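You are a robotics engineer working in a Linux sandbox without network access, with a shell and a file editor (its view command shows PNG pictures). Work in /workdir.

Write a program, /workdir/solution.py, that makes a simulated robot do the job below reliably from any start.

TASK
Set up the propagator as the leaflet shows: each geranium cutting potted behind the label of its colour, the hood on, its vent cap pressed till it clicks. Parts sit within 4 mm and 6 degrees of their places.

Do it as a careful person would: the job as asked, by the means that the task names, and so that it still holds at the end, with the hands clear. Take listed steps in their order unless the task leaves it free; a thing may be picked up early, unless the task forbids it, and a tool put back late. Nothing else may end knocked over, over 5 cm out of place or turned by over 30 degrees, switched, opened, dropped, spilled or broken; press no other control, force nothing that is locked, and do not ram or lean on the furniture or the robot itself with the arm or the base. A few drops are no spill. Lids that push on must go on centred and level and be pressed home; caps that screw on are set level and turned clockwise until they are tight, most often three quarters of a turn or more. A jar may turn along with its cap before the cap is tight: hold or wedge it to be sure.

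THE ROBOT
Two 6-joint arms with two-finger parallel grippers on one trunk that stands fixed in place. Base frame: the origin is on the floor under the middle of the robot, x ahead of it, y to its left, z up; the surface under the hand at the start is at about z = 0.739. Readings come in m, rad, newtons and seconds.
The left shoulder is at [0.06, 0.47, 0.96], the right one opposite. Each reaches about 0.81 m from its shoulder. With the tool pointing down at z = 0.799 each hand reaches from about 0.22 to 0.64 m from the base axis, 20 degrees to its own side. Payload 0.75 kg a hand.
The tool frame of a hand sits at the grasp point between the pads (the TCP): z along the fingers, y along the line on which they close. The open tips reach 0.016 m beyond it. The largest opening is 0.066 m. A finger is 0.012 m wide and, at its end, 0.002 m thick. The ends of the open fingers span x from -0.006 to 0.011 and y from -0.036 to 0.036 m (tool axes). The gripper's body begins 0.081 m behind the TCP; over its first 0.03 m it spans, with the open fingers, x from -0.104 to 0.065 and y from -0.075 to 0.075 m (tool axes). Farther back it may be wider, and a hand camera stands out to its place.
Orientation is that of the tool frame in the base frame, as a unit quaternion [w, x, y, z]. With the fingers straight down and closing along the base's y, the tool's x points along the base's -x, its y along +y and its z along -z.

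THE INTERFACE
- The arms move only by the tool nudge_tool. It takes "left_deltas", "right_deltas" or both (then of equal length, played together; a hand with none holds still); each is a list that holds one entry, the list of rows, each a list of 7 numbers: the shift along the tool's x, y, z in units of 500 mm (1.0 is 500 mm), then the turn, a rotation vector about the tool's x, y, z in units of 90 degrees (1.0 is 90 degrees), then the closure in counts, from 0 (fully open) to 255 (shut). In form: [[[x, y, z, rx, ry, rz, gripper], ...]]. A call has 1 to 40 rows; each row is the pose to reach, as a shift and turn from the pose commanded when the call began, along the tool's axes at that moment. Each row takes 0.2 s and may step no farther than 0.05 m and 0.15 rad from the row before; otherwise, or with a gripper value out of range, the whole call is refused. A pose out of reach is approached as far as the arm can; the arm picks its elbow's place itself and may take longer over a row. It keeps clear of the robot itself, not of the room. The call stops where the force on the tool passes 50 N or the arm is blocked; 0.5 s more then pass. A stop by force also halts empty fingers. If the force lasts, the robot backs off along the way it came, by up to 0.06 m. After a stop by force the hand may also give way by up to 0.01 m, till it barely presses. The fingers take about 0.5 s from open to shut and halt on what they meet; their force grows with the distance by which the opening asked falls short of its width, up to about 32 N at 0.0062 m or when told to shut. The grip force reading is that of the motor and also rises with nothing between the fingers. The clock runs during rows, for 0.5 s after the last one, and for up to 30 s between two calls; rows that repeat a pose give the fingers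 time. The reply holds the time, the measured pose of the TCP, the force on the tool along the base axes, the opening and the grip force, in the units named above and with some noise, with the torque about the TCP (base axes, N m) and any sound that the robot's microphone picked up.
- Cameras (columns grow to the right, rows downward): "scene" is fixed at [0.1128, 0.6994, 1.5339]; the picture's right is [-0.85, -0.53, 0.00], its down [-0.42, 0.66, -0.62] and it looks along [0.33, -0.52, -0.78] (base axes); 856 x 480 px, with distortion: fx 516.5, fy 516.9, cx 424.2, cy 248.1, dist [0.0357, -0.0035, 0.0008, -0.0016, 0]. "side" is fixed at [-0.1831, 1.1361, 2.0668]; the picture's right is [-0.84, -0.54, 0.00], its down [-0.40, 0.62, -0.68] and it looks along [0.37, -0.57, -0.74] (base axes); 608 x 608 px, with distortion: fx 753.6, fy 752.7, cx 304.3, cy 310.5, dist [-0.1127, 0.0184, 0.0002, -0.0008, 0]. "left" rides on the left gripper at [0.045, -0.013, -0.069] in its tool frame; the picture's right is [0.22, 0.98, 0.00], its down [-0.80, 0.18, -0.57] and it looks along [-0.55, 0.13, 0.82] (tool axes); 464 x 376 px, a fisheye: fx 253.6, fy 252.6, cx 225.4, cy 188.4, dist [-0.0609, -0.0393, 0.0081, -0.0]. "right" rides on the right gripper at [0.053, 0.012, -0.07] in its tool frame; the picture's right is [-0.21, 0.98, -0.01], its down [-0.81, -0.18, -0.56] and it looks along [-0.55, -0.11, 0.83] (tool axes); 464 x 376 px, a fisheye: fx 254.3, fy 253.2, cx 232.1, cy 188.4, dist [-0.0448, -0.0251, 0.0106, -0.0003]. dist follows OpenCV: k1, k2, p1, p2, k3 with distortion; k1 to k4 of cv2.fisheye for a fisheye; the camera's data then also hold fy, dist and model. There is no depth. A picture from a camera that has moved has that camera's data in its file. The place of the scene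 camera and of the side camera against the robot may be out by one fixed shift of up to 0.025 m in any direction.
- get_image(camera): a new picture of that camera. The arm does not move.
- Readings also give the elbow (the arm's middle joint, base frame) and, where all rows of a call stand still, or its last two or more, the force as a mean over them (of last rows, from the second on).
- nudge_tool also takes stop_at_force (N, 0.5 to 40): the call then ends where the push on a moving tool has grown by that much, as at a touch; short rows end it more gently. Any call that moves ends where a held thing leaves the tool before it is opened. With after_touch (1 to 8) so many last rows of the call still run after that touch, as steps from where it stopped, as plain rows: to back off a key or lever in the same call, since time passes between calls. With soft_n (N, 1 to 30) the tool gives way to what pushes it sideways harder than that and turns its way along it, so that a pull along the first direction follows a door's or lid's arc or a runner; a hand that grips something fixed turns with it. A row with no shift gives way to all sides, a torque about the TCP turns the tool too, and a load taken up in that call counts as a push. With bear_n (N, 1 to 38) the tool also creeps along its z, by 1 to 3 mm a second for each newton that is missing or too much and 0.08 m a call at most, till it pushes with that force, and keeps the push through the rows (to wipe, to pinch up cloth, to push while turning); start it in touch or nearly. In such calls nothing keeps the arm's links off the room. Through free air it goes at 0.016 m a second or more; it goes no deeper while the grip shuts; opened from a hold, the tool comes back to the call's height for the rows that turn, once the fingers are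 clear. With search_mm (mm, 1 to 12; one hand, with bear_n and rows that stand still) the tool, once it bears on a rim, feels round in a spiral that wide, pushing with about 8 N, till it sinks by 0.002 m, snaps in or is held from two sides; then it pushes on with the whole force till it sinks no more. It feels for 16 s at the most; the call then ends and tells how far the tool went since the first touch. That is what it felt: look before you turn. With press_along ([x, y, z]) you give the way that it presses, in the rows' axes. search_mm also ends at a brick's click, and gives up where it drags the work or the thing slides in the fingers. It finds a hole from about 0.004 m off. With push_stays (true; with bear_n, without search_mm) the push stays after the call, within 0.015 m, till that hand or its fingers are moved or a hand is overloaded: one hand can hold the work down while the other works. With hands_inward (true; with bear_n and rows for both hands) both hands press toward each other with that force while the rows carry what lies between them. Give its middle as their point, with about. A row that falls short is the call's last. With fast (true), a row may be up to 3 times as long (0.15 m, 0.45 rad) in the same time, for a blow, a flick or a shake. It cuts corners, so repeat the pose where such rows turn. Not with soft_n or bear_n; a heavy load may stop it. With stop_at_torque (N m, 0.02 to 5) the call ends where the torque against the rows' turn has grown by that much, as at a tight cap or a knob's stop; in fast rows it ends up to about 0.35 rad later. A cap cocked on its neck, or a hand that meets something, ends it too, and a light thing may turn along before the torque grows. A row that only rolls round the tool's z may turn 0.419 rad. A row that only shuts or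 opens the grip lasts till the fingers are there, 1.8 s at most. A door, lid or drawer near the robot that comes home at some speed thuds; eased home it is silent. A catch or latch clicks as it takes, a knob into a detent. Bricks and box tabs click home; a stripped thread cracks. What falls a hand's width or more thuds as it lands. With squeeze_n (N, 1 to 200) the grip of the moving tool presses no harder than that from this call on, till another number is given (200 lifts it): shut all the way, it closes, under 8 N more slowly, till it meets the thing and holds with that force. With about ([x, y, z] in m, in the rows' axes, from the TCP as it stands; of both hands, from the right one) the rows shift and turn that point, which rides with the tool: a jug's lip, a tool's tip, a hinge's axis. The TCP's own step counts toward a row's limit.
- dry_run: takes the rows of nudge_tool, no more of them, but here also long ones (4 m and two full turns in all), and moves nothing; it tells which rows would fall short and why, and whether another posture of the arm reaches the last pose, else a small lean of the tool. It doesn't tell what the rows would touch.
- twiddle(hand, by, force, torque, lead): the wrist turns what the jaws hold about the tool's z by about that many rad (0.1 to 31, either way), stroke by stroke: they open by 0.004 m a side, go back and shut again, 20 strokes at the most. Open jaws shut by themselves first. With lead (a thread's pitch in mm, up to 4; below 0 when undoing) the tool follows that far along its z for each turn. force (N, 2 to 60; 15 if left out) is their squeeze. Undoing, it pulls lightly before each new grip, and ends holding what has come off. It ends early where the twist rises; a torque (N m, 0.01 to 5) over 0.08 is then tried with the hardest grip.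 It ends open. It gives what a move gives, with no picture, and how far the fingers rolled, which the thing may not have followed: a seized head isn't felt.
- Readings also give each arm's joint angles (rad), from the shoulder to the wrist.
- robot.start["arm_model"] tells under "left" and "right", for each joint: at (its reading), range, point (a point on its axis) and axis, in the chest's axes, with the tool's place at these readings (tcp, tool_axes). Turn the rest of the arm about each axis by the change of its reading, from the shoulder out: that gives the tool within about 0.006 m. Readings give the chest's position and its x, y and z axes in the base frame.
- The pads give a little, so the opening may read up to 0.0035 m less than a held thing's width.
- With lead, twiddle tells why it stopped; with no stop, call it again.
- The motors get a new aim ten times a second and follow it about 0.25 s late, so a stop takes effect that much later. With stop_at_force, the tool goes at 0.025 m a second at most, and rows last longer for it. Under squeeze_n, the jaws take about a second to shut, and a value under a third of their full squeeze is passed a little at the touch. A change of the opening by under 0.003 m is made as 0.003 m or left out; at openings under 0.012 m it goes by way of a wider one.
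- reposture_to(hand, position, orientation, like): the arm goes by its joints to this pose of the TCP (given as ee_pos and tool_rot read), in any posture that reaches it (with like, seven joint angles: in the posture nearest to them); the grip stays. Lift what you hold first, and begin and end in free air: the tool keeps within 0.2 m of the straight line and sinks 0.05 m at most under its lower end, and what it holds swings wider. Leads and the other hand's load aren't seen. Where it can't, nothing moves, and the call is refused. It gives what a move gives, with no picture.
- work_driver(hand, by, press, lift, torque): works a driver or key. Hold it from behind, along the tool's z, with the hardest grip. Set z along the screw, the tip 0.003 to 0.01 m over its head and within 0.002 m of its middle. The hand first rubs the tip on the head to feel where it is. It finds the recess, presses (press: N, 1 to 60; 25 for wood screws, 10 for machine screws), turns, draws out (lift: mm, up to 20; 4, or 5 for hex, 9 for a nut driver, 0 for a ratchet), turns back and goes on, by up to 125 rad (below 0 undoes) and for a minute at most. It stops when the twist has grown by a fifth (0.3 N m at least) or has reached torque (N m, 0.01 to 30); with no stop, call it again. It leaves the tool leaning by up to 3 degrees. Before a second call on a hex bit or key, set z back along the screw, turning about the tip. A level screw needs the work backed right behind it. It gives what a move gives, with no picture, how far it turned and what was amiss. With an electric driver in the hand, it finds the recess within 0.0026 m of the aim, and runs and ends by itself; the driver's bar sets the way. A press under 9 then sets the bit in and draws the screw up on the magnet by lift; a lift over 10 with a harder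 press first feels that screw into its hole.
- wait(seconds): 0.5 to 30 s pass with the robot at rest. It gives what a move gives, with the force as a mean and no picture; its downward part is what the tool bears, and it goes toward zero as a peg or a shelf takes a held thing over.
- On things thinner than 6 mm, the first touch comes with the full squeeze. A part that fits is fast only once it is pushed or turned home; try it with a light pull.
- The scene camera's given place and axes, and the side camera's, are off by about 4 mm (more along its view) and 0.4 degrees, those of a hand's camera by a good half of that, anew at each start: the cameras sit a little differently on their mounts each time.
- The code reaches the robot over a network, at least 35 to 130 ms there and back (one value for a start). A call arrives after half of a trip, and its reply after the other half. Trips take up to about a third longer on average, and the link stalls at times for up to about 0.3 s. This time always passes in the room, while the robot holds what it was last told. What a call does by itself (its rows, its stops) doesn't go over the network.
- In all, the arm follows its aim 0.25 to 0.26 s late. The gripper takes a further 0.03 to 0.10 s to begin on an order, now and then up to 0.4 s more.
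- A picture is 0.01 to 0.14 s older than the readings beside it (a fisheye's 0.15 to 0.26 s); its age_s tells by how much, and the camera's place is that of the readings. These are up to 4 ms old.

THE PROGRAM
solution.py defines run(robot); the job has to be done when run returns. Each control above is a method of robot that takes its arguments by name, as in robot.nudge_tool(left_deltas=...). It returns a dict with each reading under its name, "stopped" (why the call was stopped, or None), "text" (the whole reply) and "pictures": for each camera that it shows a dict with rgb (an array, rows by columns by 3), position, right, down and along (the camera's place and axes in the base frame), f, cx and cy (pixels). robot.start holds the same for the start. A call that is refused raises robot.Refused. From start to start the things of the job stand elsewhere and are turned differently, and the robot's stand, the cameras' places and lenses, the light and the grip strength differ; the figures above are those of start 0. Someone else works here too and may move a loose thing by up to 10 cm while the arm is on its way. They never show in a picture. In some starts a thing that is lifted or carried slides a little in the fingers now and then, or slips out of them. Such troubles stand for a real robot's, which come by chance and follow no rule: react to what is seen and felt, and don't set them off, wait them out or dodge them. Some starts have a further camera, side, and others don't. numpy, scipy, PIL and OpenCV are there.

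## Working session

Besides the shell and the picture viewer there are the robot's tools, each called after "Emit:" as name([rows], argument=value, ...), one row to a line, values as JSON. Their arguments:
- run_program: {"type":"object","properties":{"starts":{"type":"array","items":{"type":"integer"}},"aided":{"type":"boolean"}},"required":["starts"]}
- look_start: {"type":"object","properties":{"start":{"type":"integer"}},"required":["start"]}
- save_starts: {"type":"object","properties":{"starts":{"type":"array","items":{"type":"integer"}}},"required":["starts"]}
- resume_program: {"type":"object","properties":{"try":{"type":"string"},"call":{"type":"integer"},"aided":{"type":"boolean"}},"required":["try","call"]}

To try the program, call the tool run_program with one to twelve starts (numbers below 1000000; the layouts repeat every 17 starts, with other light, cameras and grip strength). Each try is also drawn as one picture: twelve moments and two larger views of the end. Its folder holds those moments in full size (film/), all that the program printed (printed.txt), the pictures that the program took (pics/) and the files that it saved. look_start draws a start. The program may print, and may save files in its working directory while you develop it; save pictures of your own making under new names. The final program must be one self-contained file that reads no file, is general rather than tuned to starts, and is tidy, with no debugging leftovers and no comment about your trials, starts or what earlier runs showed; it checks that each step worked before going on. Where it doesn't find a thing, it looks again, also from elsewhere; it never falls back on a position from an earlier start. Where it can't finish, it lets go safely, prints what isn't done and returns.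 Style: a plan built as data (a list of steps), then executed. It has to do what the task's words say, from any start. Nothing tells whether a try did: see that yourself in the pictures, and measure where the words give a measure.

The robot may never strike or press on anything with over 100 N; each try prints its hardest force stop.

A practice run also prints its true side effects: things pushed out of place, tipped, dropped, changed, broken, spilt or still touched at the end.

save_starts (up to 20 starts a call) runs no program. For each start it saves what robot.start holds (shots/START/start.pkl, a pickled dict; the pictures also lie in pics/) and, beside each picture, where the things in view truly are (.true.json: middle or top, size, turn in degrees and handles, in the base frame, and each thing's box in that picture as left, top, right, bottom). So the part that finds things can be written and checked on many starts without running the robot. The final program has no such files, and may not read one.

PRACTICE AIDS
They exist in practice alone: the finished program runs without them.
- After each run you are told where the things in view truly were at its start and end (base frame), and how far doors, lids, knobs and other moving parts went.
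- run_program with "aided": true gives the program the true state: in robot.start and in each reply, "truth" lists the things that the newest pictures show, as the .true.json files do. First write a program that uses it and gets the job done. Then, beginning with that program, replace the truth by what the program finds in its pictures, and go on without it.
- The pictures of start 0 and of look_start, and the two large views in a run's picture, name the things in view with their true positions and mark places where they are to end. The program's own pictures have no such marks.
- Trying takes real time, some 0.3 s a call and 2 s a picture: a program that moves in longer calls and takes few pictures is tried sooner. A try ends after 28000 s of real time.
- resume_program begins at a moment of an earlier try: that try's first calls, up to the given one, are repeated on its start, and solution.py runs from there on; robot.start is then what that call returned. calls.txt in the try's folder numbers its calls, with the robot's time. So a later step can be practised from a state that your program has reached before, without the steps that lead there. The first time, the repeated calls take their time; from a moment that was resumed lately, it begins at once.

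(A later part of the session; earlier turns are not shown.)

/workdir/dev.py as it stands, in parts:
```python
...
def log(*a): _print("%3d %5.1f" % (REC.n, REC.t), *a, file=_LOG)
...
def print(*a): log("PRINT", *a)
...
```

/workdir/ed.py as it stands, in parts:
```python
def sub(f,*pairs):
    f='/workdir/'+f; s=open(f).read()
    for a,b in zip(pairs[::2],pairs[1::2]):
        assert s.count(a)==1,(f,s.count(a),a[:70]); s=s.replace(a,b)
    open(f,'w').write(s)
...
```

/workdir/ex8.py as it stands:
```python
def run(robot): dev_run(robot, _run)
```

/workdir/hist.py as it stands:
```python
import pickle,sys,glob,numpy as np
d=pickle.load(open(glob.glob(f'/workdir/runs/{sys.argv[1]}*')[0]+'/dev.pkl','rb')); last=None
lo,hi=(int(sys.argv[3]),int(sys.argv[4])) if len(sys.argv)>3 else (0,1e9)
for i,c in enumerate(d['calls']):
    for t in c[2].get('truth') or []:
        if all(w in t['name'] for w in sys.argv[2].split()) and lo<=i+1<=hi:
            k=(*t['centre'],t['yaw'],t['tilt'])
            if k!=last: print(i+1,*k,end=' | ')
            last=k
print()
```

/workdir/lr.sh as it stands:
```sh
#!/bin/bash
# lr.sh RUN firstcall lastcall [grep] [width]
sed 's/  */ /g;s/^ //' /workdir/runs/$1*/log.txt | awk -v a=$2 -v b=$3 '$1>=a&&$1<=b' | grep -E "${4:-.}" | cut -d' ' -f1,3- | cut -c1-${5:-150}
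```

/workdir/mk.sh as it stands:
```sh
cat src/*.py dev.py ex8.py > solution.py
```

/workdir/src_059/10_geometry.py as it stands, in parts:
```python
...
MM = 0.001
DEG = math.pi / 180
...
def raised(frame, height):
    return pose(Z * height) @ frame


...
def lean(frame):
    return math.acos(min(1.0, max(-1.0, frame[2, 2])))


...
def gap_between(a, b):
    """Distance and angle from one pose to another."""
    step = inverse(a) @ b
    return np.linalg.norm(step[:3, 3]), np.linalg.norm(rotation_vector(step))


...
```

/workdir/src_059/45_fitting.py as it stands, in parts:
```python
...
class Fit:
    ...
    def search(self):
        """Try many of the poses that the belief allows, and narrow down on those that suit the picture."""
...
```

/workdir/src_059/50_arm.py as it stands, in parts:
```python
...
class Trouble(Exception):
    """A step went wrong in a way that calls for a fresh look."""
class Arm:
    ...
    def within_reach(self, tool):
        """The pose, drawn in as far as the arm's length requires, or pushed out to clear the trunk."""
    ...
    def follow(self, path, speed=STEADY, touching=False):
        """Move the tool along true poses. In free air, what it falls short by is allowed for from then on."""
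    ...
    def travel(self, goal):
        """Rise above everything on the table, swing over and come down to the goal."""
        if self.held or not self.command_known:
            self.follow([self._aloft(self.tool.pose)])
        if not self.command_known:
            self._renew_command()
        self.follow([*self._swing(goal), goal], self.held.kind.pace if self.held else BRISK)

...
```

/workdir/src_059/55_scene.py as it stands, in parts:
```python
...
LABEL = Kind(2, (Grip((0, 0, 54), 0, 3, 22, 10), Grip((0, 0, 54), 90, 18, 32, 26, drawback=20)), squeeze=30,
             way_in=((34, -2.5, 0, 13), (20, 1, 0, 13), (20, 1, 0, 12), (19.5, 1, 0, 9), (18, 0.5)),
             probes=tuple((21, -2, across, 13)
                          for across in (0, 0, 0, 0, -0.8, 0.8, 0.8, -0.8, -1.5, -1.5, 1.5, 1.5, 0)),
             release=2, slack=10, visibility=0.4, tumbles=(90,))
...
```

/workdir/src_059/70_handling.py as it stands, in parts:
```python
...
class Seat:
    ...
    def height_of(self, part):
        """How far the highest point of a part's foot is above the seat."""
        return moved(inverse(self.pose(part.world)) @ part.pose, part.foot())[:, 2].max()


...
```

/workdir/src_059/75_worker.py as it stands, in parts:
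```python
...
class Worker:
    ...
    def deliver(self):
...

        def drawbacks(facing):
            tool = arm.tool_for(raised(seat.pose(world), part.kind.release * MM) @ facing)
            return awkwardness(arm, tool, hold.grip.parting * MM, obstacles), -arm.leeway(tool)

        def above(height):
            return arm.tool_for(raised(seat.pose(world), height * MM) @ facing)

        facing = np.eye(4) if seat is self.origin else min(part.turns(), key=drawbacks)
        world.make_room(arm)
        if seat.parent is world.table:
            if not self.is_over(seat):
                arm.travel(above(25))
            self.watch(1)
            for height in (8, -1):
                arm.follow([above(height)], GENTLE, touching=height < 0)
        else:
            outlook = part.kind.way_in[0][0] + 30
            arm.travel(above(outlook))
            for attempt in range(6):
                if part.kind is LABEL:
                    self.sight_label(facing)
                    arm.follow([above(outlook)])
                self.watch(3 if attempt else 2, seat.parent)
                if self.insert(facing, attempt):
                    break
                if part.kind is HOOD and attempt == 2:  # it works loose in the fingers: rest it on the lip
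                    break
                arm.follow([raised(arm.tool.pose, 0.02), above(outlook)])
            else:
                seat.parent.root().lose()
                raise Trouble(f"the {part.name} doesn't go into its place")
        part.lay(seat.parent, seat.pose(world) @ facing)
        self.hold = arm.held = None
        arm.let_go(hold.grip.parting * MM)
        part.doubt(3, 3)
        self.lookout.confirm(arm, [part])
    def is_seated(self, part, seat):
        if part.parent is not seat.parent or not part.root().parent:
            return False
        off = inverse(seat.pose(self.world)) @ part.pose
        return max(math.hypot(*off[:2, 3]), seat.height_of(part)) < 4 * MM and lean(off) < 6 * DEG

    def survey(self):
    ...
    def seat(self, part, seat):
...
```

```bash
cd /workdir && cat > seatstat.py <<'E'
import re,glob,collections,numpy as np
d=collections.defaultdict(list)
for f in glob.glob('runs/05[59]_*/log.txt')+glob.glob('runs/04[0-6]_*/log.txt'):
    if 'start235' in f: continue
    for l in open(f):
        m=re.search(r'SEAT (.*?) (True|False) \[(.*?)\] (\d+)',l)
        if m:
            v=list(map(float,m[3].split())); d[m[1].split()[-1]].append((np.hypot(*v[:2]),v[2],float(m[4])))
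for k,v in d.items():
    v=np.array(v); print(k,len(v),'lat',np.percentile(v[:,0],[50,95,99,100]).round(1),'z',np.percentile(v[:,1],[0,50,99,100]).round(1),'lean',np.percentile(v[:,2],[50,99,100]))
E
python seatstat.py; sh lr.sh 059_start235 369 383 "." 170
```

```text
grid 97 lat [0.6 1.2 1.5 1.7] z [0.1 0.8 1.7 1.8] lean [0.   0.04 1.  ]
pot 384 lat [0.6 1.5 1.7 1.9] z [-0.4  0.5  1.6  1.7] lean [1. 2. 2.]
cutting 380 lat [0. 0. 0. 0.] z [0. 0. 0. 0.] lean [1. 2. 2.]
label 378 lat [1.  3.  3.6 5.2] z [-4.4 -0.2  1.5  2.3] lean [1.   3.23 4.  ]
hood 93 lat [1.1 2.8 3.3 3.3] z [-1.9 -0.3  1.3  1.3] lean [0. 2. 2.]
cap 31 lat [0.5 1.7 2.1 2.3] z [-1.1  0.4  1.1  1.2] lean [0. 1. 1.]
369 look#97 r purple label n1 0.67 err[9.3 5.3 2.7] yaw-1 tilt 3/0
370 move r [499.6 -17.9 65.3] miss [-0.3 -1.2 -0.7 -0.2 -0.2 0. ] F [-6.9 -7.2 2.7]
371 move r [501.2 -12.2 58.5] miss [-0.2 -1. -0.4 0.2 -0. 0. ] F [-7. -5.7 3.2]
372 shut gap 1.8
373 move r [507.1 -12.8 98.7] miss [ -3. -0.3 -11.8 -0.5 0.8 0.2] F [-1.2 0.3 -8.9]
374 look#98 r purple label n1 0.21 err[7.6 4.3 1.9] yaw-0 tilt 6/5
375 move r [503.9 -13.2 199.6] miss [ 0.8 -2. -7.7 -0.5 0.8 -0.4] F [ 0.2 1.1 -9.8]
376 move r [500.9 -12.6 122.7] miss [ 2.5 0.1 4. 0.2 -0.2 -0.3] F [1.6 0.6 1.5]
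377 move r [418. 10.2 148.6] miss [ 0.2 0.6 4.1 0.4 0.4 -0.4] F [ 8.7 8. -5.5]
378 look#99 r purple label n1 0.82 err[10.5 16.5 2.1] yaw15 tilt 35/26
378 SWIVEL purple label -24
380 move r [500.6 -12.5 122.6] miss [-4.5 -2.1 1.1 0.5 -0.5 1.5] F [-11.1 -10.6 -1.2]
381 look#100 r base n4 0.13 base:0.2 grid:0.0 pink pot:0.2 purple pot:0.1 err[21.9 -3.2 1.3] yaw-7 tilt 0/0
381 look#100 r base n4 0.22 base:0.2 grid:0.4 pink pot:0.0 purple pot:0.0 err[21.9 -3.2 1.3] yaw-7 tilt 0/0
381 COLOUR base 0.31
381 SLIDE purple label [-1 -3 3] tilt 27 left 4
381 PRINT seat purple label: the base is not where it was
383 move r [496.6 -14.6 199.7] miss [-12.5 -16.7 -2. -0.1 0.3 -1. ] F [ 2.6 1.9 -8.2]
```

```bash
cd /workdir && python hist.py 059_start235 "base" 355 410 2>&1 | head -20; python hist.py 059_start235 "grid" 355 410 2>&1 | head; ls runs/059_start235/pics | sed -n 95,104p
```

```text
355 0.538 0.076 0.765 -95.0 0 | 372 0.54 0.076 0.765 -95.0 0 | 373 0.542 0.076 0.765 -94.0 0 | 375 0.545 0.075 0.765 -96.0 0 | 377 0.523 0.084 0.765 -88.0 0 | 383 0.518 0.083 0.765 -88.0 0 | 384 0.578 0.062 0.765 -81.0 0 | 
355 0.539 0.076 0.773 -95.0 0 | 372 0.541 0.077 0.773 -95.0 0 | 373 0.542 0.075 0.789 -94.0 6 | 375 0.548 0.053 0.861 -99.0 25 | 376 0.539 0.064 0.807 -96.0 18 | 377 0.48 0.08 0.841 -105.0 23 | 379 0.518 0.065 0.803 -91.0 20 | 380 0.52 0.062 0.802 -90.0 19 | 383 0.511 0.023 0.843 -92.0 38 | 384 0.542 -0.557 0.912 -143.0 43 | 385 0.39 -0.682 0.898 -165.0 43 | 387 0.39 -0.681 0.898 -165.0 43 | 388 0.39 -0.681 0.897 -165.0 43 | 394 0.389 -0.682 0.897 -165.0 43 | 396 0.389 -0.682 0.896 -165.0 43 | 400 0.388 -0.682 0.896 -165.0 44 | 401 0.388 -0.682 0.897 -165.0 43 | 402 0.502 -0.25 0.847 116.0 45 | 403 0.453 -0.149 0.746 103.0 0 | 406 0.453 -0.15 0.746 104.0 0 | 
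1037_left.json
1037_left.png
1039_left.json
1039_left.png
1041_left.json
1041_left.png
1043_left.json
1043_left.png
1045_left.json
1045_left.png
```

```bash
cd /workdir && cat > e.py <<'E'
from ed import *
sub('src/75_worker.py',
'''        return max(math.hypot(*off[:2, 3]), seat.height_of(part)) < 4 * MM and lean(off) < 6 * DEG
''',
'''        blur = 3 if part.kind is LABEL else 1  # pictures place it poorly, but only its slot lets it sink so far
        return seat.height_of(part) < 4 * MM and max(math.hypot(*off[:2, 3]) / MM / 4, lean(off) / DEG / 6) < blur
''',
'''        facing = np.eye(4) if seat is self.origin else''',
'''        def outlook():
            tool = above(part.kind.way_in[0][0] + 30)
            if gap_between(tool, arm.within_reach(tool))[0] > 0.02:
                hold.seat = self.origin
                raise Trouble(f"the {part.name} has to be taken anew to reach its place")
            return tool

        facing = np.eye(4) if seat is self.origin else''',
'''            outlook = part.kind.way_in[0][0] + 30
            arm.travel(above(outlook))
''',
'''            arm.travel(outlook())
''',
'''                    arm.follow([above(outlook)])
''',
'''                    arm.follow([outlook()])
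''',
'''raised(arm.tool.pose, 0.02), above(outlook)])''', '''raised(arm.tool.pose, 0.02), outlook()])''')
E
python e.py && cat > reachstat.py <<'E'
import re,glob,numpy as np
# largest horizontal misses of moves in aided runs, while holding (between shut and INSERT)
out=[]
for f in sorted(glob.glob('runs/05[59]_*/log.txt')+glob.glob('runs/04[0-6]_*/log.txt')):
    held=None;last=None
    for l in open(f):
        if 'ROUTE' in l: last=l.split('ROUTE')[1].split()[:2]
        if 'shut gap' in l: held=last
        if 'SHOWS' in l or 'PRINT' in l: held=None
        m=re.search(r'move . \[(.*?)\] miss \[(.*?)\]',l)
        if m and held:
            v=list(map(float,m[2].split()))
            if np.hypot(*v[:2])>14: out.append((f.split('/')[1],l.split()[0],held,m[1].split(),v[:3]))
for o in out:
    if 'start235' not in o[0]: print(o)
E
python reachstat.py | head -40
```

```text
('044_start126', '334', ['pink', 'label'], ['656.2', '562.1', '200.3'], [-24.8, -4.9, 1.1])
('045_start143', '292', ['pink', 'label'], ['656.1', '558.2', '205.9'], [-25.8, -4.1, 6.5])
('046_start143', '337', ['white', 'label'], ['668.1', '420.1', '198.4'], [-21.2, 1.0, 1.2])
('055_start226', '261', ['purple', 'label'], ['627.9', '696.6', '197.2'], [-14.8, -6.9, -0.5])
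('055_start228', '429', ['white', 'label'], ['485.1', '239.2', '43.3'], [16.3, -7.1, 41.1])
('055_start228', '432', ['white', 'label'], ['484.7', '241.1', '42.'], [16.0, -9.1, 41.8])
('055_start228', '435', ['white', 'label'], ['484.6', '241.7', '41.5'], [16.0, -9.5, 42.1])
('055_start228', '438', ['white', 'label'], ['484.6', '241.7', '41.5'], [15.4, -9.6, 41.9])
('055_start228', '441', ['white', 'label'], ['484.6', '241.7', '41.5'], [15.2, -9.8, 41.6])
('055_start228', '444', ['white', 'label'], ['484.6', '241.7', '41.5'], [15.1, -9.5, 41.4])
('055_start228', '447', ['white', 'label'], ['484.6', '241.7', '41.5'], [15.2, -9.8, 41.6])
('055_start228', '450', ['white', 'label'], ['484.6', '241.7', '41.5'], [15.4, -9.7, 42.0])
('055_start228', '453', ['white', 'label'], ['484.6', '241.7', '41.5'], [15.2, -9.8, 41.6])
('055_start228', '456', ['white', 'label'], ['484.6', '241.7', '41.5'], [14.8, -9.6, 41.5])
('055_start228', '459', ['white', 'label'], ['484.6', '241.7', '41.5'], [15.1, -9.0, 41.7])
('055_start228', '462', ['white', 'label'], ['484.6', '241.7', '41.5'], [15.0, -8.9, 41.4])
('055_start228', '465', ['white', 'label'], ['487.1', '266.5', '54.6'], [9.9, -17.2, 28.8])
('055_start228', '467', ['white', 'label'], ['487.6', '265.8', '53.1'], [9.8, -15.7, 30.4])
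('055_start228', '469', ['white', 'label'], ['487.7', '263.6', '54.3'], [8.7, -13.9, 29.2])
('055_start228', '471', ['white', 'label'], ['487.3', '256.', '57.3'], [7.5, -13.6, 24.8])
('055_start228', '472', ['white', 'label'], ['488.4', '255.5', '49.6'], [8.0, -12.2, 32.2])
```

```bash
cd /workdir && sh mk.sh && python -c "import solution"; cat sm.py
```

```text
import sys,re,glob
for d in sorted(sum((glob.glob(f'/workdir/runs/{a}*') for a in sys.argv[1:]),[])):
    o=[]
    for l in open(d+'/log.txt'):
        w=re.sub(r' +',' ',l.strip()).replace('[ ','[').split(' ',2)
        if len(w)<3: continue
        n,_,t=w
        if t.startswith('FIND'):
            m=re.search(r' (-?\d\.\d\d)\+(\d\.\d\d)',t); e=re.search(r'err\[(.*?)\]',t); e=max(abs(float(x)) for x in e.group(1).split()) if e else 0
            if 'NONE' in t or e>14 or float(m[1])+float(m[2])<.9 or int(n)>40: o.append(f'{n}:{re.split(" err| of",t)[0]} e{e:.0f}')
        elif t.startswith('INSERT') and 'False' in t: o.append(f'{n}:ins-'+''.join(x[:2] for x in t[7:t.index('False')].split()))
        elif t.startswith('SEAT') and 'False' in t: o.append(f'{n}:{t[:t.index("err")-1] if "err" in t else t}')
        elif t.startswith('ROUTE') and 'array' in t: o.append(f'{n}:relay-'+''.join(x[:2] for x in re.split(r' \d',t[6:])[0].split()))
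        elif t.startswith('SLIDE') and max(map(int,re.findall(r'\d+',t)[:3]))>8: o.append(f'{n}:'+t)
        elif t.startswith(('PRINT','TEXT')) : o.append(f'{n}:'+t.split(' ',1)[1].replace('nudge_tool ','').replace('is not where it was','GONE')[:70])
        elif 'Error' in l: o.append(l.strip()[:150])
    p=[]
    for x in o:
        if not p or x!=p[-1]: p.append(x)
    p=re.sub(r'\d+:seat [a-z ]+: the ([a-z ]+) GONE \| (\d+):FIND [a-z ]+ 0.[6-9].\+[01]\.[089]. e[0-9]\b',r'\2:moved \1',' | '.join(p)); p=re.sub(r'(\d+:(ins-\w+))( \| \d+:\2)+',lambda m:m[1]+'x%d'%(m[0].count('|')+1),p).split(' | ')
    print('##',d.split('/')[-1],' | '.join(p[:12]+p[12:][-1:]))
```

Emit:
run_program(starts=[235,234,236,237,238,239,240,241], aided=true)

```text
start 235: the program ran to its end; ended at 1231 s after 624 calls; force stops 0; side effects: none; picture: runs/060_start235/film.png
truly, at the start (base frame, m): propagator base middle [0.539, 0.075, 0.765], turned -95.0 degrees; pot grid middle [0.385, 0.098, 0.746], turned -97.0 degrees; clay pot middle [0.366, 0.317, 0.767], turned -80.0 degrees; red geranium cutting middle [0.498, -0.181, 0.791], turned -86.0 degrees; red plant label middle [0.621, 0.424, 0.777], turned -121.0 degrees; clay pot middle [0.422, 0.485, 0.767], turned -57.0 degrees; white geranium cutting middle [0.329, -0.115, 0.791], turned -112.0 degrees; white plant label middle [0.608, 0.366, 0.777], turned 74.0 degrees; clay pot middle [0.495, 0.292, 0.767], turned -91.0 degrees; pink geranium cutting middle [0.449, -0.115, 0.791], turned -119.0 degrees; pink plant label middle [0.559, 0.303, 0.777], turned -95.0 degrees; clay pot middle [0.517, 0.365, 0.767], turned -97.0 degrees; purple geranium cutting middle [0.379, -0.169, 0.791], turned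 -97.0 degrees; purple plant label middle [0.595, 0.338, 0.777], turned 77.0 degrees; clear hood middle [0.708, 0.061, 0.798], turned -100.0 degrees; vent cap middle [0.556, -0.212, 0.751], turned -136.0 degrees
truly, at the end (base frame, m): propagator base middle [0.536, 0.071, 0.765], turned -95.0 degrees; pot grid middle [0.536, 0.071, 0.773], turned -94.0 degrees; clay pot middle [0.55, 0.104, 0.775], turned 49.0 degrees; red geranium cutting middle [0.554, 0.169, 0.803], turned -76.0 degrees; red plant label middle [0.506, 0.174, 0.78], turned 86.0 degrees; clay pot middle [0.556, 0.17, 0.775], turned 74.0 degrees; white geranium cutting middle [0.548, 0.104, 0.803], turned -42.0 degrees; white plant label middle [0.502, 0.107, 0.78], turned -95.0 degrees; clay pot middle [0.54, -0.029, 0.775], turned 176.0 degrees; pink geranium cutting middle [0.546, 0.037, 0.803], turned 167.0 degrees; pink plant label middle [0.498, 0.04, 0.78], turned -94.0 degrees; clay pot middle [0.545, 0.037, 0.775], turned -99.0 degrees; purple geranium cutting middle [0.543, -0.028, 0.803], turned -56.0 degrees; purple plant label middle [0.492, -0.025, 0.78], turned 86.0 degrees; clear hood middle [0.537, 0.073, 0.837], turned -95.0 degrees; vent cap middle [0.53, -0.015, 0.881], turned -97.0 degrees

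start 234: the program ran to its end; ended at 1053 s after 547 calls; force stops 0; side effects: none; picture: runs/060_start234/film.png
truly, at the start (base frame, m): propagator base middle [0.53, 0.136, 0.77], turned -87.0 degrees; pot grid middle [0.391, 0.117, 0.75], turned -83.0 degrees; clay pot middle [0.342, 0.332, 0.772], turned -90.0 degrees; red geranium cutting middle [0.423, -0.221, 0.796], turned -96.0 degrees; red plant label middle [0.586, 0.482, 0.782], turned 118.0 degrees; clay pot middle [0.325, 0.423, 0.772], turned -70.0 degrees; white geranium cutting middle [0.582, -0.089, 0.796], turned -103.0 degrees; white plant label middle [0.566, 0.45, 0.782], turned 104.0 degrees; clay pot middle [0.438, 0.348, 0.772], turned -87.0 degrees; pink geranium cutting middle [0.434, -0.091, 0.796], turned 150.0 degrees; pink plant label middle [0.605, 0.41, 0.782], turned 106.0 degrees; clay pot middle [0.516, 0.391, 0.772], turned -85.0 degrees; purple geranium cutting middle [0.519, -0.21, 0.796], turned -86.0 degrees; purple plant label middle [0.601, 0.361, 0.782], turned 112.0 degrees; clear hood middle [0.688, 0.1, 0.803], turned -95.0 degrees; vent cap middle [0.666, -0.158, 0.755], turned 43.0 degrees
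truly, at the end (base frame, m): propagator base middle [0.53, 0.139, 0.77], turned -87.0 degrees; pot grid middle [0.53, 0.138, 0.778], turned -87.0 degrees; clay pot middle [0.54, 0.173, 0.78], turned -147.0 degrees; red geranium cutting middle [0.533, 0.241, 0.808], turned -64.0 degrees; red plant label middle [0.488, 0.238, 0.785], turned 93.0 degrees; clay pot middle [0.544, 0.106, 0.78], turned -52.0 degrees; white geranium cutting middle [0.542, 0.175, 0.808], turned -137.0 degrees; white plant label middle [0.492, 0.171, 0.785], turned 93.0 degrees; clay pot middle [0.548, 0.038, 0.78], turned -158.0 degrees; pink geranium cutting middle [0.545, 0.105, 0.808], turned -140.0 degrees; pink plant label middle [0.495, 0.103, 0.785], turned 94.0 degrees; clay pot middle [0.536, 0.241, 0.78], turned -126.0 degrees; purple geranium cutting middle [0.548, 0.036, 0.808], turned -99.0 degrees; purple plant label middle [0.499, 0.034, 0.785], turned 93.0 degrees; clear hood middle [0.531, 0.14, 0.843], turned -87.0 degrees; vent cap middle [0.536, 0.051, 0.888], turned 45.0 degrees

start 236: the program ran to its end; ended at 1047 s after 545 calls; force stops 0; side effects: none; picture: runs/060_start236/film.png
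truly, at the start (base frame, m): propagator base middle [0.488, 0.087, 0.768], turned 95.0 degrees; pot grid middle [0.334, 0.103, 0.749], turned -89.0 degrees; clay pot middle [0.316, 0.305, 0.771], turned -75.0 degrees; red geranium cutting middle [0.384, -0.209, 0.794], turned -177.0 degrees; red plant label middle [0.549, 0.495, 0.781], turned -72.0 degrees; clay pot middle [0.354, 0.438, 0.771], turned -89.0 degrees; white geranium cutting middle [0.543, -0.199, 0.794], turned -89.0 degrees; white plant label middle [0.576, 0.412, 0.781], turned 106.0 degrees; clay pot middle [0.443, 0.357, 0.771], turned -86.0 degrees; pink geranium cutting middle [0.372, -0.084, 0.794], turned 138.0 degrees; pink plant label middle [0.604, 0.363, 0.781], turned -73.0 degrees; clay pot middle [0.483, 0.458, 0.771], turned -89.0 degrees; purple geranium cutting middle [0.485, -0.109, 0.794], turned -101.0 degrees; purple plant label middle [0.596, 0.437, 0.781], turned 112.0 degrees; clear hood middle [0.652, 0.129, 0.801], turned -85.0 degrees; vent cap middle [0.651, -0.135, 0.754], turned -95.0 degrees
truly, at the end (base frame, m): propagator base middle [0.48, 0.097, 0.768], turned 94.0 degrees; pot grid middle [0.481, 0.097, 0.776], turned -86.0 degrees; clay pot middle [0.49, 0.13, 0.778], turned -41.0 degrees; red geranium cutting middle [0.483, 0.199, 0.806], turned -159.0 degrees; red plant label middle [0.439, 0.193, 0.783], turned -86.0 degrees; clay pot middle [0.485, 0.196, 0.778], turned -131.0 degrees; white geranium cutting middle [0.488, 0.131, 0.806], turned -40.0 degrees; white plant label middle [0.444, 0.128, 0.783], turned 94.0 degrees; clay pot middle [0.499, -0.001, 0.778], turned -156.0 degrees; pink geranium cutting middle [0.495, 0.063, 0.806], turned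 141.0 degrees; pink plant label middle [0.448, 0.061, 0.783], turned -86.0 degrees; clay pot middle [0.495, 0.065, 0.778], turned -161.0 degrees; purple geranium cutting middle [0.5, -0.001, 0.806], turned -114.0 degrees; purple plant label middle [0.452, -0.004, 0.783], turned 94.0 degrees; clear hood middle [0.48, 0.098, 0.84], turned -86.0 degrees; vent cap middle [0.486, 0.011, 0.883], turned -76.0 degrees

start 237: the program ran to its end; ended at 926 s after 507 calls; force stops 0; side effects: none; picture: runs/060_start237/film.png
truly, at the start (base frame, m): propagator base middle [0.465, 0.279, 0.758], turned -87.0 degrees; pot grid middle [0.329, 0.276, 0.739], turned -91.0 degrees; clay pot middle [0.259, 0.513, 0.761], turned -116.0 degrees; red geranium cutting middle [0.447, 0.05, 0.785], turned -64.0 degrees; red plant label middle [0.587, 0.574, 0.771], turned -73.0 degrees; clay pot middle [0.306, 0.613, 0.761], turned -84.0 degrees; white geranium cutting middle [0.492, -0.059, 0.785], turned 46.0 degrees; white plant label middle [0.607, 0.665, 0.771], turned 96.0 degrees; clay pot middle [0.425, 0.513, 0.761], turned -88.0 degrees; pink geranium cutting middle [0.367, 0.084, 0.785], turned -124.0 degrees; pink plant label middle [0.58, 0.627, 0.771], turned -84.0 degrees; clay pot middle [0.451, 0.592, 0.761], turned -101.0 degrees; purple geranium cutting middle [0.332, -0.05, 0.785], turned -113.0 degrees; purple plant label middle [0.588, 0.525, 0.771], turned -99.0 degrees; clear hood middle [0.607, 0.292, 0.792], turned -86.0 degrees; vent cap middle [0.597, 0.077, 0.744], turned -53.0 degrees
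truly, at the end (base frame, m): propagator base middle [0.465, 0.277, 0.758], turned -87.0 degrees; pot grid middle [0.466, 0.278, 0.767], turned -87.0 degrees; clay pot middle [0.472, 0.378, 0.769], turned 171.0 degrees; red geranium cutting middle [0.468, 0.376, 0.797], turned -56.0 degrees; red plant label middle [0.424, 0.376, 0.774], turned -87.0 degrees; clay pot middle [0.482, 0.178, 0.769], turned -161.0 degrees; white geranium cutting middle [0.478, 0.312, 0.797], turned 172.0 degrees; white plant label middle [0.427, 0.309, 0.774], turned -87.0 degrees; clay pot middle [0.475, 0.311, 0.769], turned -53.0 degrees; pink geranium cutting middle [0.479, 0.247, 0.797], turned -94.0 degrees; pink plant label middle [0.431, 0.242, 0.774], turned 93.0 degrees; clay pot middle [0.479, 0.245, 0.769], turned -99.0 degrees; purple geranium cutting middle [0.484, 0.176, 0.797], turned -105.0 degrees; purple plant label middle [0.434, 0.175, 0.774], turned 93.0 degrees; clear hood middle [0.464, 0.278, 0.831], turned -87.0 degrees; vent cap middle [0.469, 0.19, 0.875], turned -4.0 degrees

start 238: the program ran to its end; ended at 973 s after 527 calls; force stops 0; side effects: none; picture: runs/060_start238/film.png
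truly, at the start (base frame, m): propagator base middle [0.521, 0.179, 0.761], turned -89.0 degrees; pot grid middle [0.385, 0.17, 0.743], turned -91.0 degrees; clay pot middle [0.334, 0.381, 0.764], turned -134.0 degrees; red geranium cutting middle [0.476, -0.03, 0.787], turned -19.0 degrees; red plant label middle [0.62, 0.561, 0.774], turned 104.0 degrees; clay pot middle [0.301, 0.502, 0.764], turned 80.0 degrees; white geranium cutting middle [0.393, -0.042, 0.787], turned -107.0 degrees; white plant label middle [0.614, 0.422, 0.774], turned 94.0 degrees; clay pot middle [0.456, 0.371, 0.764], turned -86.0 degrees; pink geranium cutting middle [0.405, -0.129, 0.787], turned -169.0 degrees; pink plant label middle [0.594, 0.471, 0.774], turned 94.0 degrees; clay pot middle [0.46, 0.485, 0.764], turned 160.0 degrees; purple geranium cutting middle [0.467, -0.141, 0.787], turned -83.0 degrees; purple plant label middle [0.592, 0.518, 0.774], turned 99.0 degrees; clear hood middle [0.677, 0.097, 0.794], turned -92.0 degrees; vent cap middle [0.609, -0.155, 0.748], turned -110.0 degrees
truly, at the end (base frame, m): propagator base middle [0.519, 0.179, 0.761], turned -89.0 degrees; pot grid middle [0.52, 0.18, 0.77], turned -89.0 degrees; clay pot middle [0.532, 0.083, 0.771], turned 2.0 degrees; red geranium cutting middle [0.532, 0.278, 0.798], turned 107.0 degrees; red plant label middle [0.483, 0.276, 0.776], turned 90.0 degrees; clay pot middle [0.53, 0.276, 0.771], turned 22.0 degrees; white geranium cutting middle [0.53, 0.214, 0.798], turned -120.0 degrees; white plant label middle [0.485, 0.213, 0.776], turned -89.0 degrees; clay pot middle [0.53, 0.212, 0.771], turned -85.0 degrees; pink geranium cutting middle [0.533, 0.148, 0.798], turned -78.0 degrees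; pink plant label middle [0.485, 0.147, 0.776], turned 91.0 degrees; clay pot middle [0.531, 0.147, 0.771], turned 88.0 degrees; purple geranium cutting middle [0.532, 0.081, 0.798], turned -137.0 degrees; purple plant label middle [0.485, 0.083, 0.776], turned 91.0 degrees; clear hood middle [0.519, 0.18, 0.832], turned -89.0 degrees; vent cap middle [0.52, 0.095, 0.874], turned -65.0 degrees

start 239: the program ran to its end; ended at 991 s after 529 calls; force stops 0; side effects: none; picture: runs/060_start239/film.png
truly, at the start (base frame, m): propagator base middle [0.487, 0.141, 0.773], turned -90.0 degrees; pot grid middle [0.352, 0.152, 0.753], turned -92.0 degrees; clay pot middle [0.358, 0.352, 0.775], turned -127.0 degrees; red geranium cutting middle [0.442, -0.067, 0.8], turned -118.0 degrees; red plant label middle [0.563, 0.482, 0.785], turned 73.0 degrees; clay pot middle [0.292, 0.507, 0.775], turned -98.0 degrees; white geranium cutting middle [0.356, -0.171, 0.8], turned -126.0 degrees; white plant label middle [0.532, 0.39, 0.785], turned 93.0 degrees; clay pot middle [0.456, 0.342, 0.775], turned -71.0 degrees; pink geranium cutting middle [0.362, -0.034, 0.8], turned -134.0 degrees; pink plant label middle [0.564, 0.428, 0.785], turned 82.0 degrees; clay pot middle [0.396, 0.481, 0.775], turned -118.0 degrees; purple geranium cutting middle [0.472, -0.187, 0.8], turned -43.0 degrees; purple plant label middle [0.531, 0.343, 0.785], turned 88.0 degrees; clear hood middle [0.65, 0.07, 0.807], turned -83.0 degrees; vent cap middle [0.601, -0.119, 0.758], turned -98.0 degrees
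truly, at the end (base frame, m): propagator base middle [0.481, 0.14, 0.773], turned -91.0 degrees; pot grid middle [0.481, 0.139, 0.781], turned -90.0 degrees; clay pot middle [0.493, 0.174, 0.783], turned -169.0 degrees; red geranium cutting middle [0.491, 0.241, 0.812], turned -108.0 degrees; red plant label middle [0.445, 0.242, 0.788], turned -91.0 degrees; clay pot middle [0.492, 0.106, 0.783], turned 20.0 degrees; white geranium cutting middle [0.492, 0.173, 0.812], turned -33.0 degrees; white plant label middle [0.444, 0.174, 0.788], turned 89.0 degrees; clay pot middle [0.492, 0.038, 0.783], turned -54.0 degrees; pink geranium cutting middle [0.495, 0.106, 0.812], turned -150.0 degrees; pink plant label middle [0.443, 0.106, 0.788], turned -90.0 degrees; clay pot middle [0.494, 0.242, 0.783], turned -175.0 degrees; purple geranium cutting middle [0.493, 0.038, 0.812], turned -64.0 degrees; purple plant label middle [0.444, 0.038, 0.788], turned 90.0 degrees; clear hood middle [0.48, 0.141, 0.847], turned -91.0 degrees; vent cap middle [0.479, 0.052, 0.891], turned -23.0 degrees

start 240: the program ran to its end; ended at 1177 s after 600 calls; force stops 0; side effects: none; picture: runs/060_start240/film.png
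truly, at the start (base frame, m): propagator base middle [0.464, 0.041, 0.754], turned -107.0 degrees; pot grid middle [0.318, 0.101, 0.736], turned 88.0 degrees; clay pot middle [0.323, 0.297, 0.756], turned -73.0 degrees; red geranium cutting middle [0.358, -0.245, 0.779], turned -78.0 degrees; red plant label middle [0.52, 0.389, 0.767], turned 125.0 degrees; clay pot middle [0.33, 0.394, 0.756], turned -100.0 degrees; white geranium cutting middle [0.407, -0.303, 0.779], turned -90.0 degrees; white plant label middle [0.532, 0.357, 0.767], turned 115.0 degrees; clay pot middle [0.439, 0.252, 0.756], turned -93.0 degrees; pink geranium cutting middle [0.45, -0.211, 0.779], turned -113.0 degrees; pink plant label middle [0.574, 0.324, 0.767], turned 101.0 degrees; clay pot middle [0.414, 0.328, 0.756], turned -80.0 degrees; purple geranium cutting middle [0.327, -0.085, 0.779], turned -99.0 degrees; purple plant label middle [0.586, 0.269, 0.767], turned 113.0 degrees; clear hood middle [0.616, 0.019, 0.786], turned -101.0 degrees; vent cap middle [0.536, -0.202, 0.741], turned -103.0 degrees
truly, at the end (base frame, m): propagator base middle [0.462, 0.04, 0.754], turned -108.0 degrees; pot grid middle [0.462, 0.039, 0.762], turned -107.0 degrees; clay pot middle [0.501, 0.127, 0.764], turned 75.0 degrees; red geranium cutting middle [0.504, 0.128, 0.79], turned 81.0 degrees; red plant label middle [0.457, 0.141, 0.769], turned 73.0 degrees; clay pot middle [0.444, -0.054, 0.764], turned -99.0 degrees; white geranium cutting middle [0.481, 0.068, 0.79], turned -127.0 degrees; white plant label middle [0.439, 0.08, 0.769], turned 73.0 degrees; clay pot middle [0.482, 0.066, 0.764], turned -93.0 degrees; pink geranium cutting middle [0.462, 0.008, 0.79], turned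 -71.0 degrees; pink plant label middle [0.42, 0.02, 0.769], turned 73.0 degrees; clay pot middle [0.463, 0.006, 0.764], turned 100.0 degrees; purple geranium cutting middle [0.444, -0.055, 0.79], turned -93.0 degrees; purple plant label middle [0.4, -0.041, 0.769], turned 72.0 degrees; clear hood middle [0.462, 0.039, 0.823], turned -108.0 degrees; vent cap middle [0.436, -0.041, 0.865], turned -90.0 degrees

start 241: the program ran to its end; ended at 1099 s after 575 calls; force stops 0; side effects: none; picture: runs/060_start241/film.png
truly, at the start (base frame, m): propagator base middle [0.501, 0.128, 0.769], turned -86.0 degrees; pot grid middle [0.356, 0.111, 0.75], turned -91.0 degrees; clay pot middle [0.33, 0.309, 0.772], turned -77.0 degrees; red geranium cutting middle [0.485, -0.154, 0.795], turned -123.0 degrees; red plant label middle [0.605, 0.401, 0.782], turned -133.0 degrees; clay pot middle [0.325, 0.464, 0.772], turned -55.0 degrees; white geranium cutting middle [0.424, -0.177, 0.795], turned -61.0 degrees; white plant label middle [0.535, 0.327, 0.782], turned 51.0 degrees; clay pot middle [0.459, 0.365, 0.772], turned -165.0 degrees; pink geranium cutting middle [0.434, -0.094, 0.795], turned -73.0 degrees; pink plant label middle [0.556, 0.372, 0.782], turned -123.0 degrees; clay pot middle [0.43, 0.452, 0.772], turned -85.0 degrees; purple geranium cutting middle [0.344, -0.085, 0.795], turned -105.0 degrees; purple plant label middle [0.627, 0.437, 0.782], turned 62.0 degrees; clear hood middle [0.652, 0.111, 0.802], turned -86.0 degrees; vent cap middle [0.632, -0.142, 0.755], turned -84.0 degrees
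truly, at the end (base frame, m): propagator base middle [0.501, 0.126, 0.769], turned -86.0 degrees; pot grid middle [0.501, 0.125, 0.778], turned -86.0 degrees; clay pot middle [0.507, 0.226, 0.779], turned -101.0 degrees; red geranium cutting middle [0.506, 0.229, 0.807], turned 173.0 degrees; red plant label middle [0.457, 0.223, 0.784], turned 94.0 degrees; clay pot middle [0.519, 0.028, 0.779], turned 41.0 degrees; white geranium cutting middle [0.513, 0.159, 0.807], turned 145.0 degrees; white plant label middle [0.463, 0.155, 0.784], turned -86.0 degrees; clay pot middle [0.516, 0.094, 0.779], turned -161.0 degrees; pink geranium cutting middle [0.514, 0.093, 0.807], turned 19.0 degrees; pink plant label middle [0.466, 0.091, 0.784], turned 94.0 degrees; clay pot middle [0.511, 0.16, 0.779], turned -138.0 degrees; purple geranium cutting middle [0.52, 0.028, 0.807], turned -70.0 degrees; purple plant label middle [0.471, 0.025, 0.784], turned -86.0 degrees; clear hood middle [0.5, 0.127, 0.841], turned -86.0 degrees; vent cap middle [0.506, 0.04, 0.885], turned -80.0 degrees
```

```bash
cd /workdir && python sm.py 060 && cp -r src src_060
```

```text
## 060_start234 157:relay-recu | 204:relay-whcu | 537:heard: snap | 547:The propagator is set up.
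## 060_start235 95:stopped in row 6 (left hand): the held thing left the tool; the comman | 95:seat pink pot: the left arm was stopped: stopped in row 6 (left hand): | 108:FIND pink pot 0.55+0.87 e5 | 171:moved red pot | 195:relay-recu | 361:ins-whla | 501:ins-pila | 585:ins-ca | 609:heard: snap | 624:The propagator is set up.
## 060_start236 153:relay-recu | 200:relay-whcu | 533:heard: snap | 545:The propagator is set up.
## 060_start237 404:relay-ca | 497:heard: snap | 507:The propagator is set up.
## 060_start238 414:relay-ca | 469:ins-ho | 517:heard: snap | 527:The propagator is set up.
## 060_start239 416:relay-ca | 517:heard: snap | 529:The propagator is set up.
## 060_start240 46:stopped in row 8 (left hand): the held thing left the tool; the comman | 46:seat grid: the left arm was stopped: stopped in row 8 (left hand): the | 60:FIND grid 0.67+1.00 e5 | 109:moved purple pot | 205:relay-recu | 477:ins-pula | 532:ins-hox2 | 590:heard: snap | 600:The propagator is set up.
## 060_start241 154:relay-recu | 201:relay-whcu | 377:ins-pula | 563:heard: snap | 575:The propagator is set up.
```

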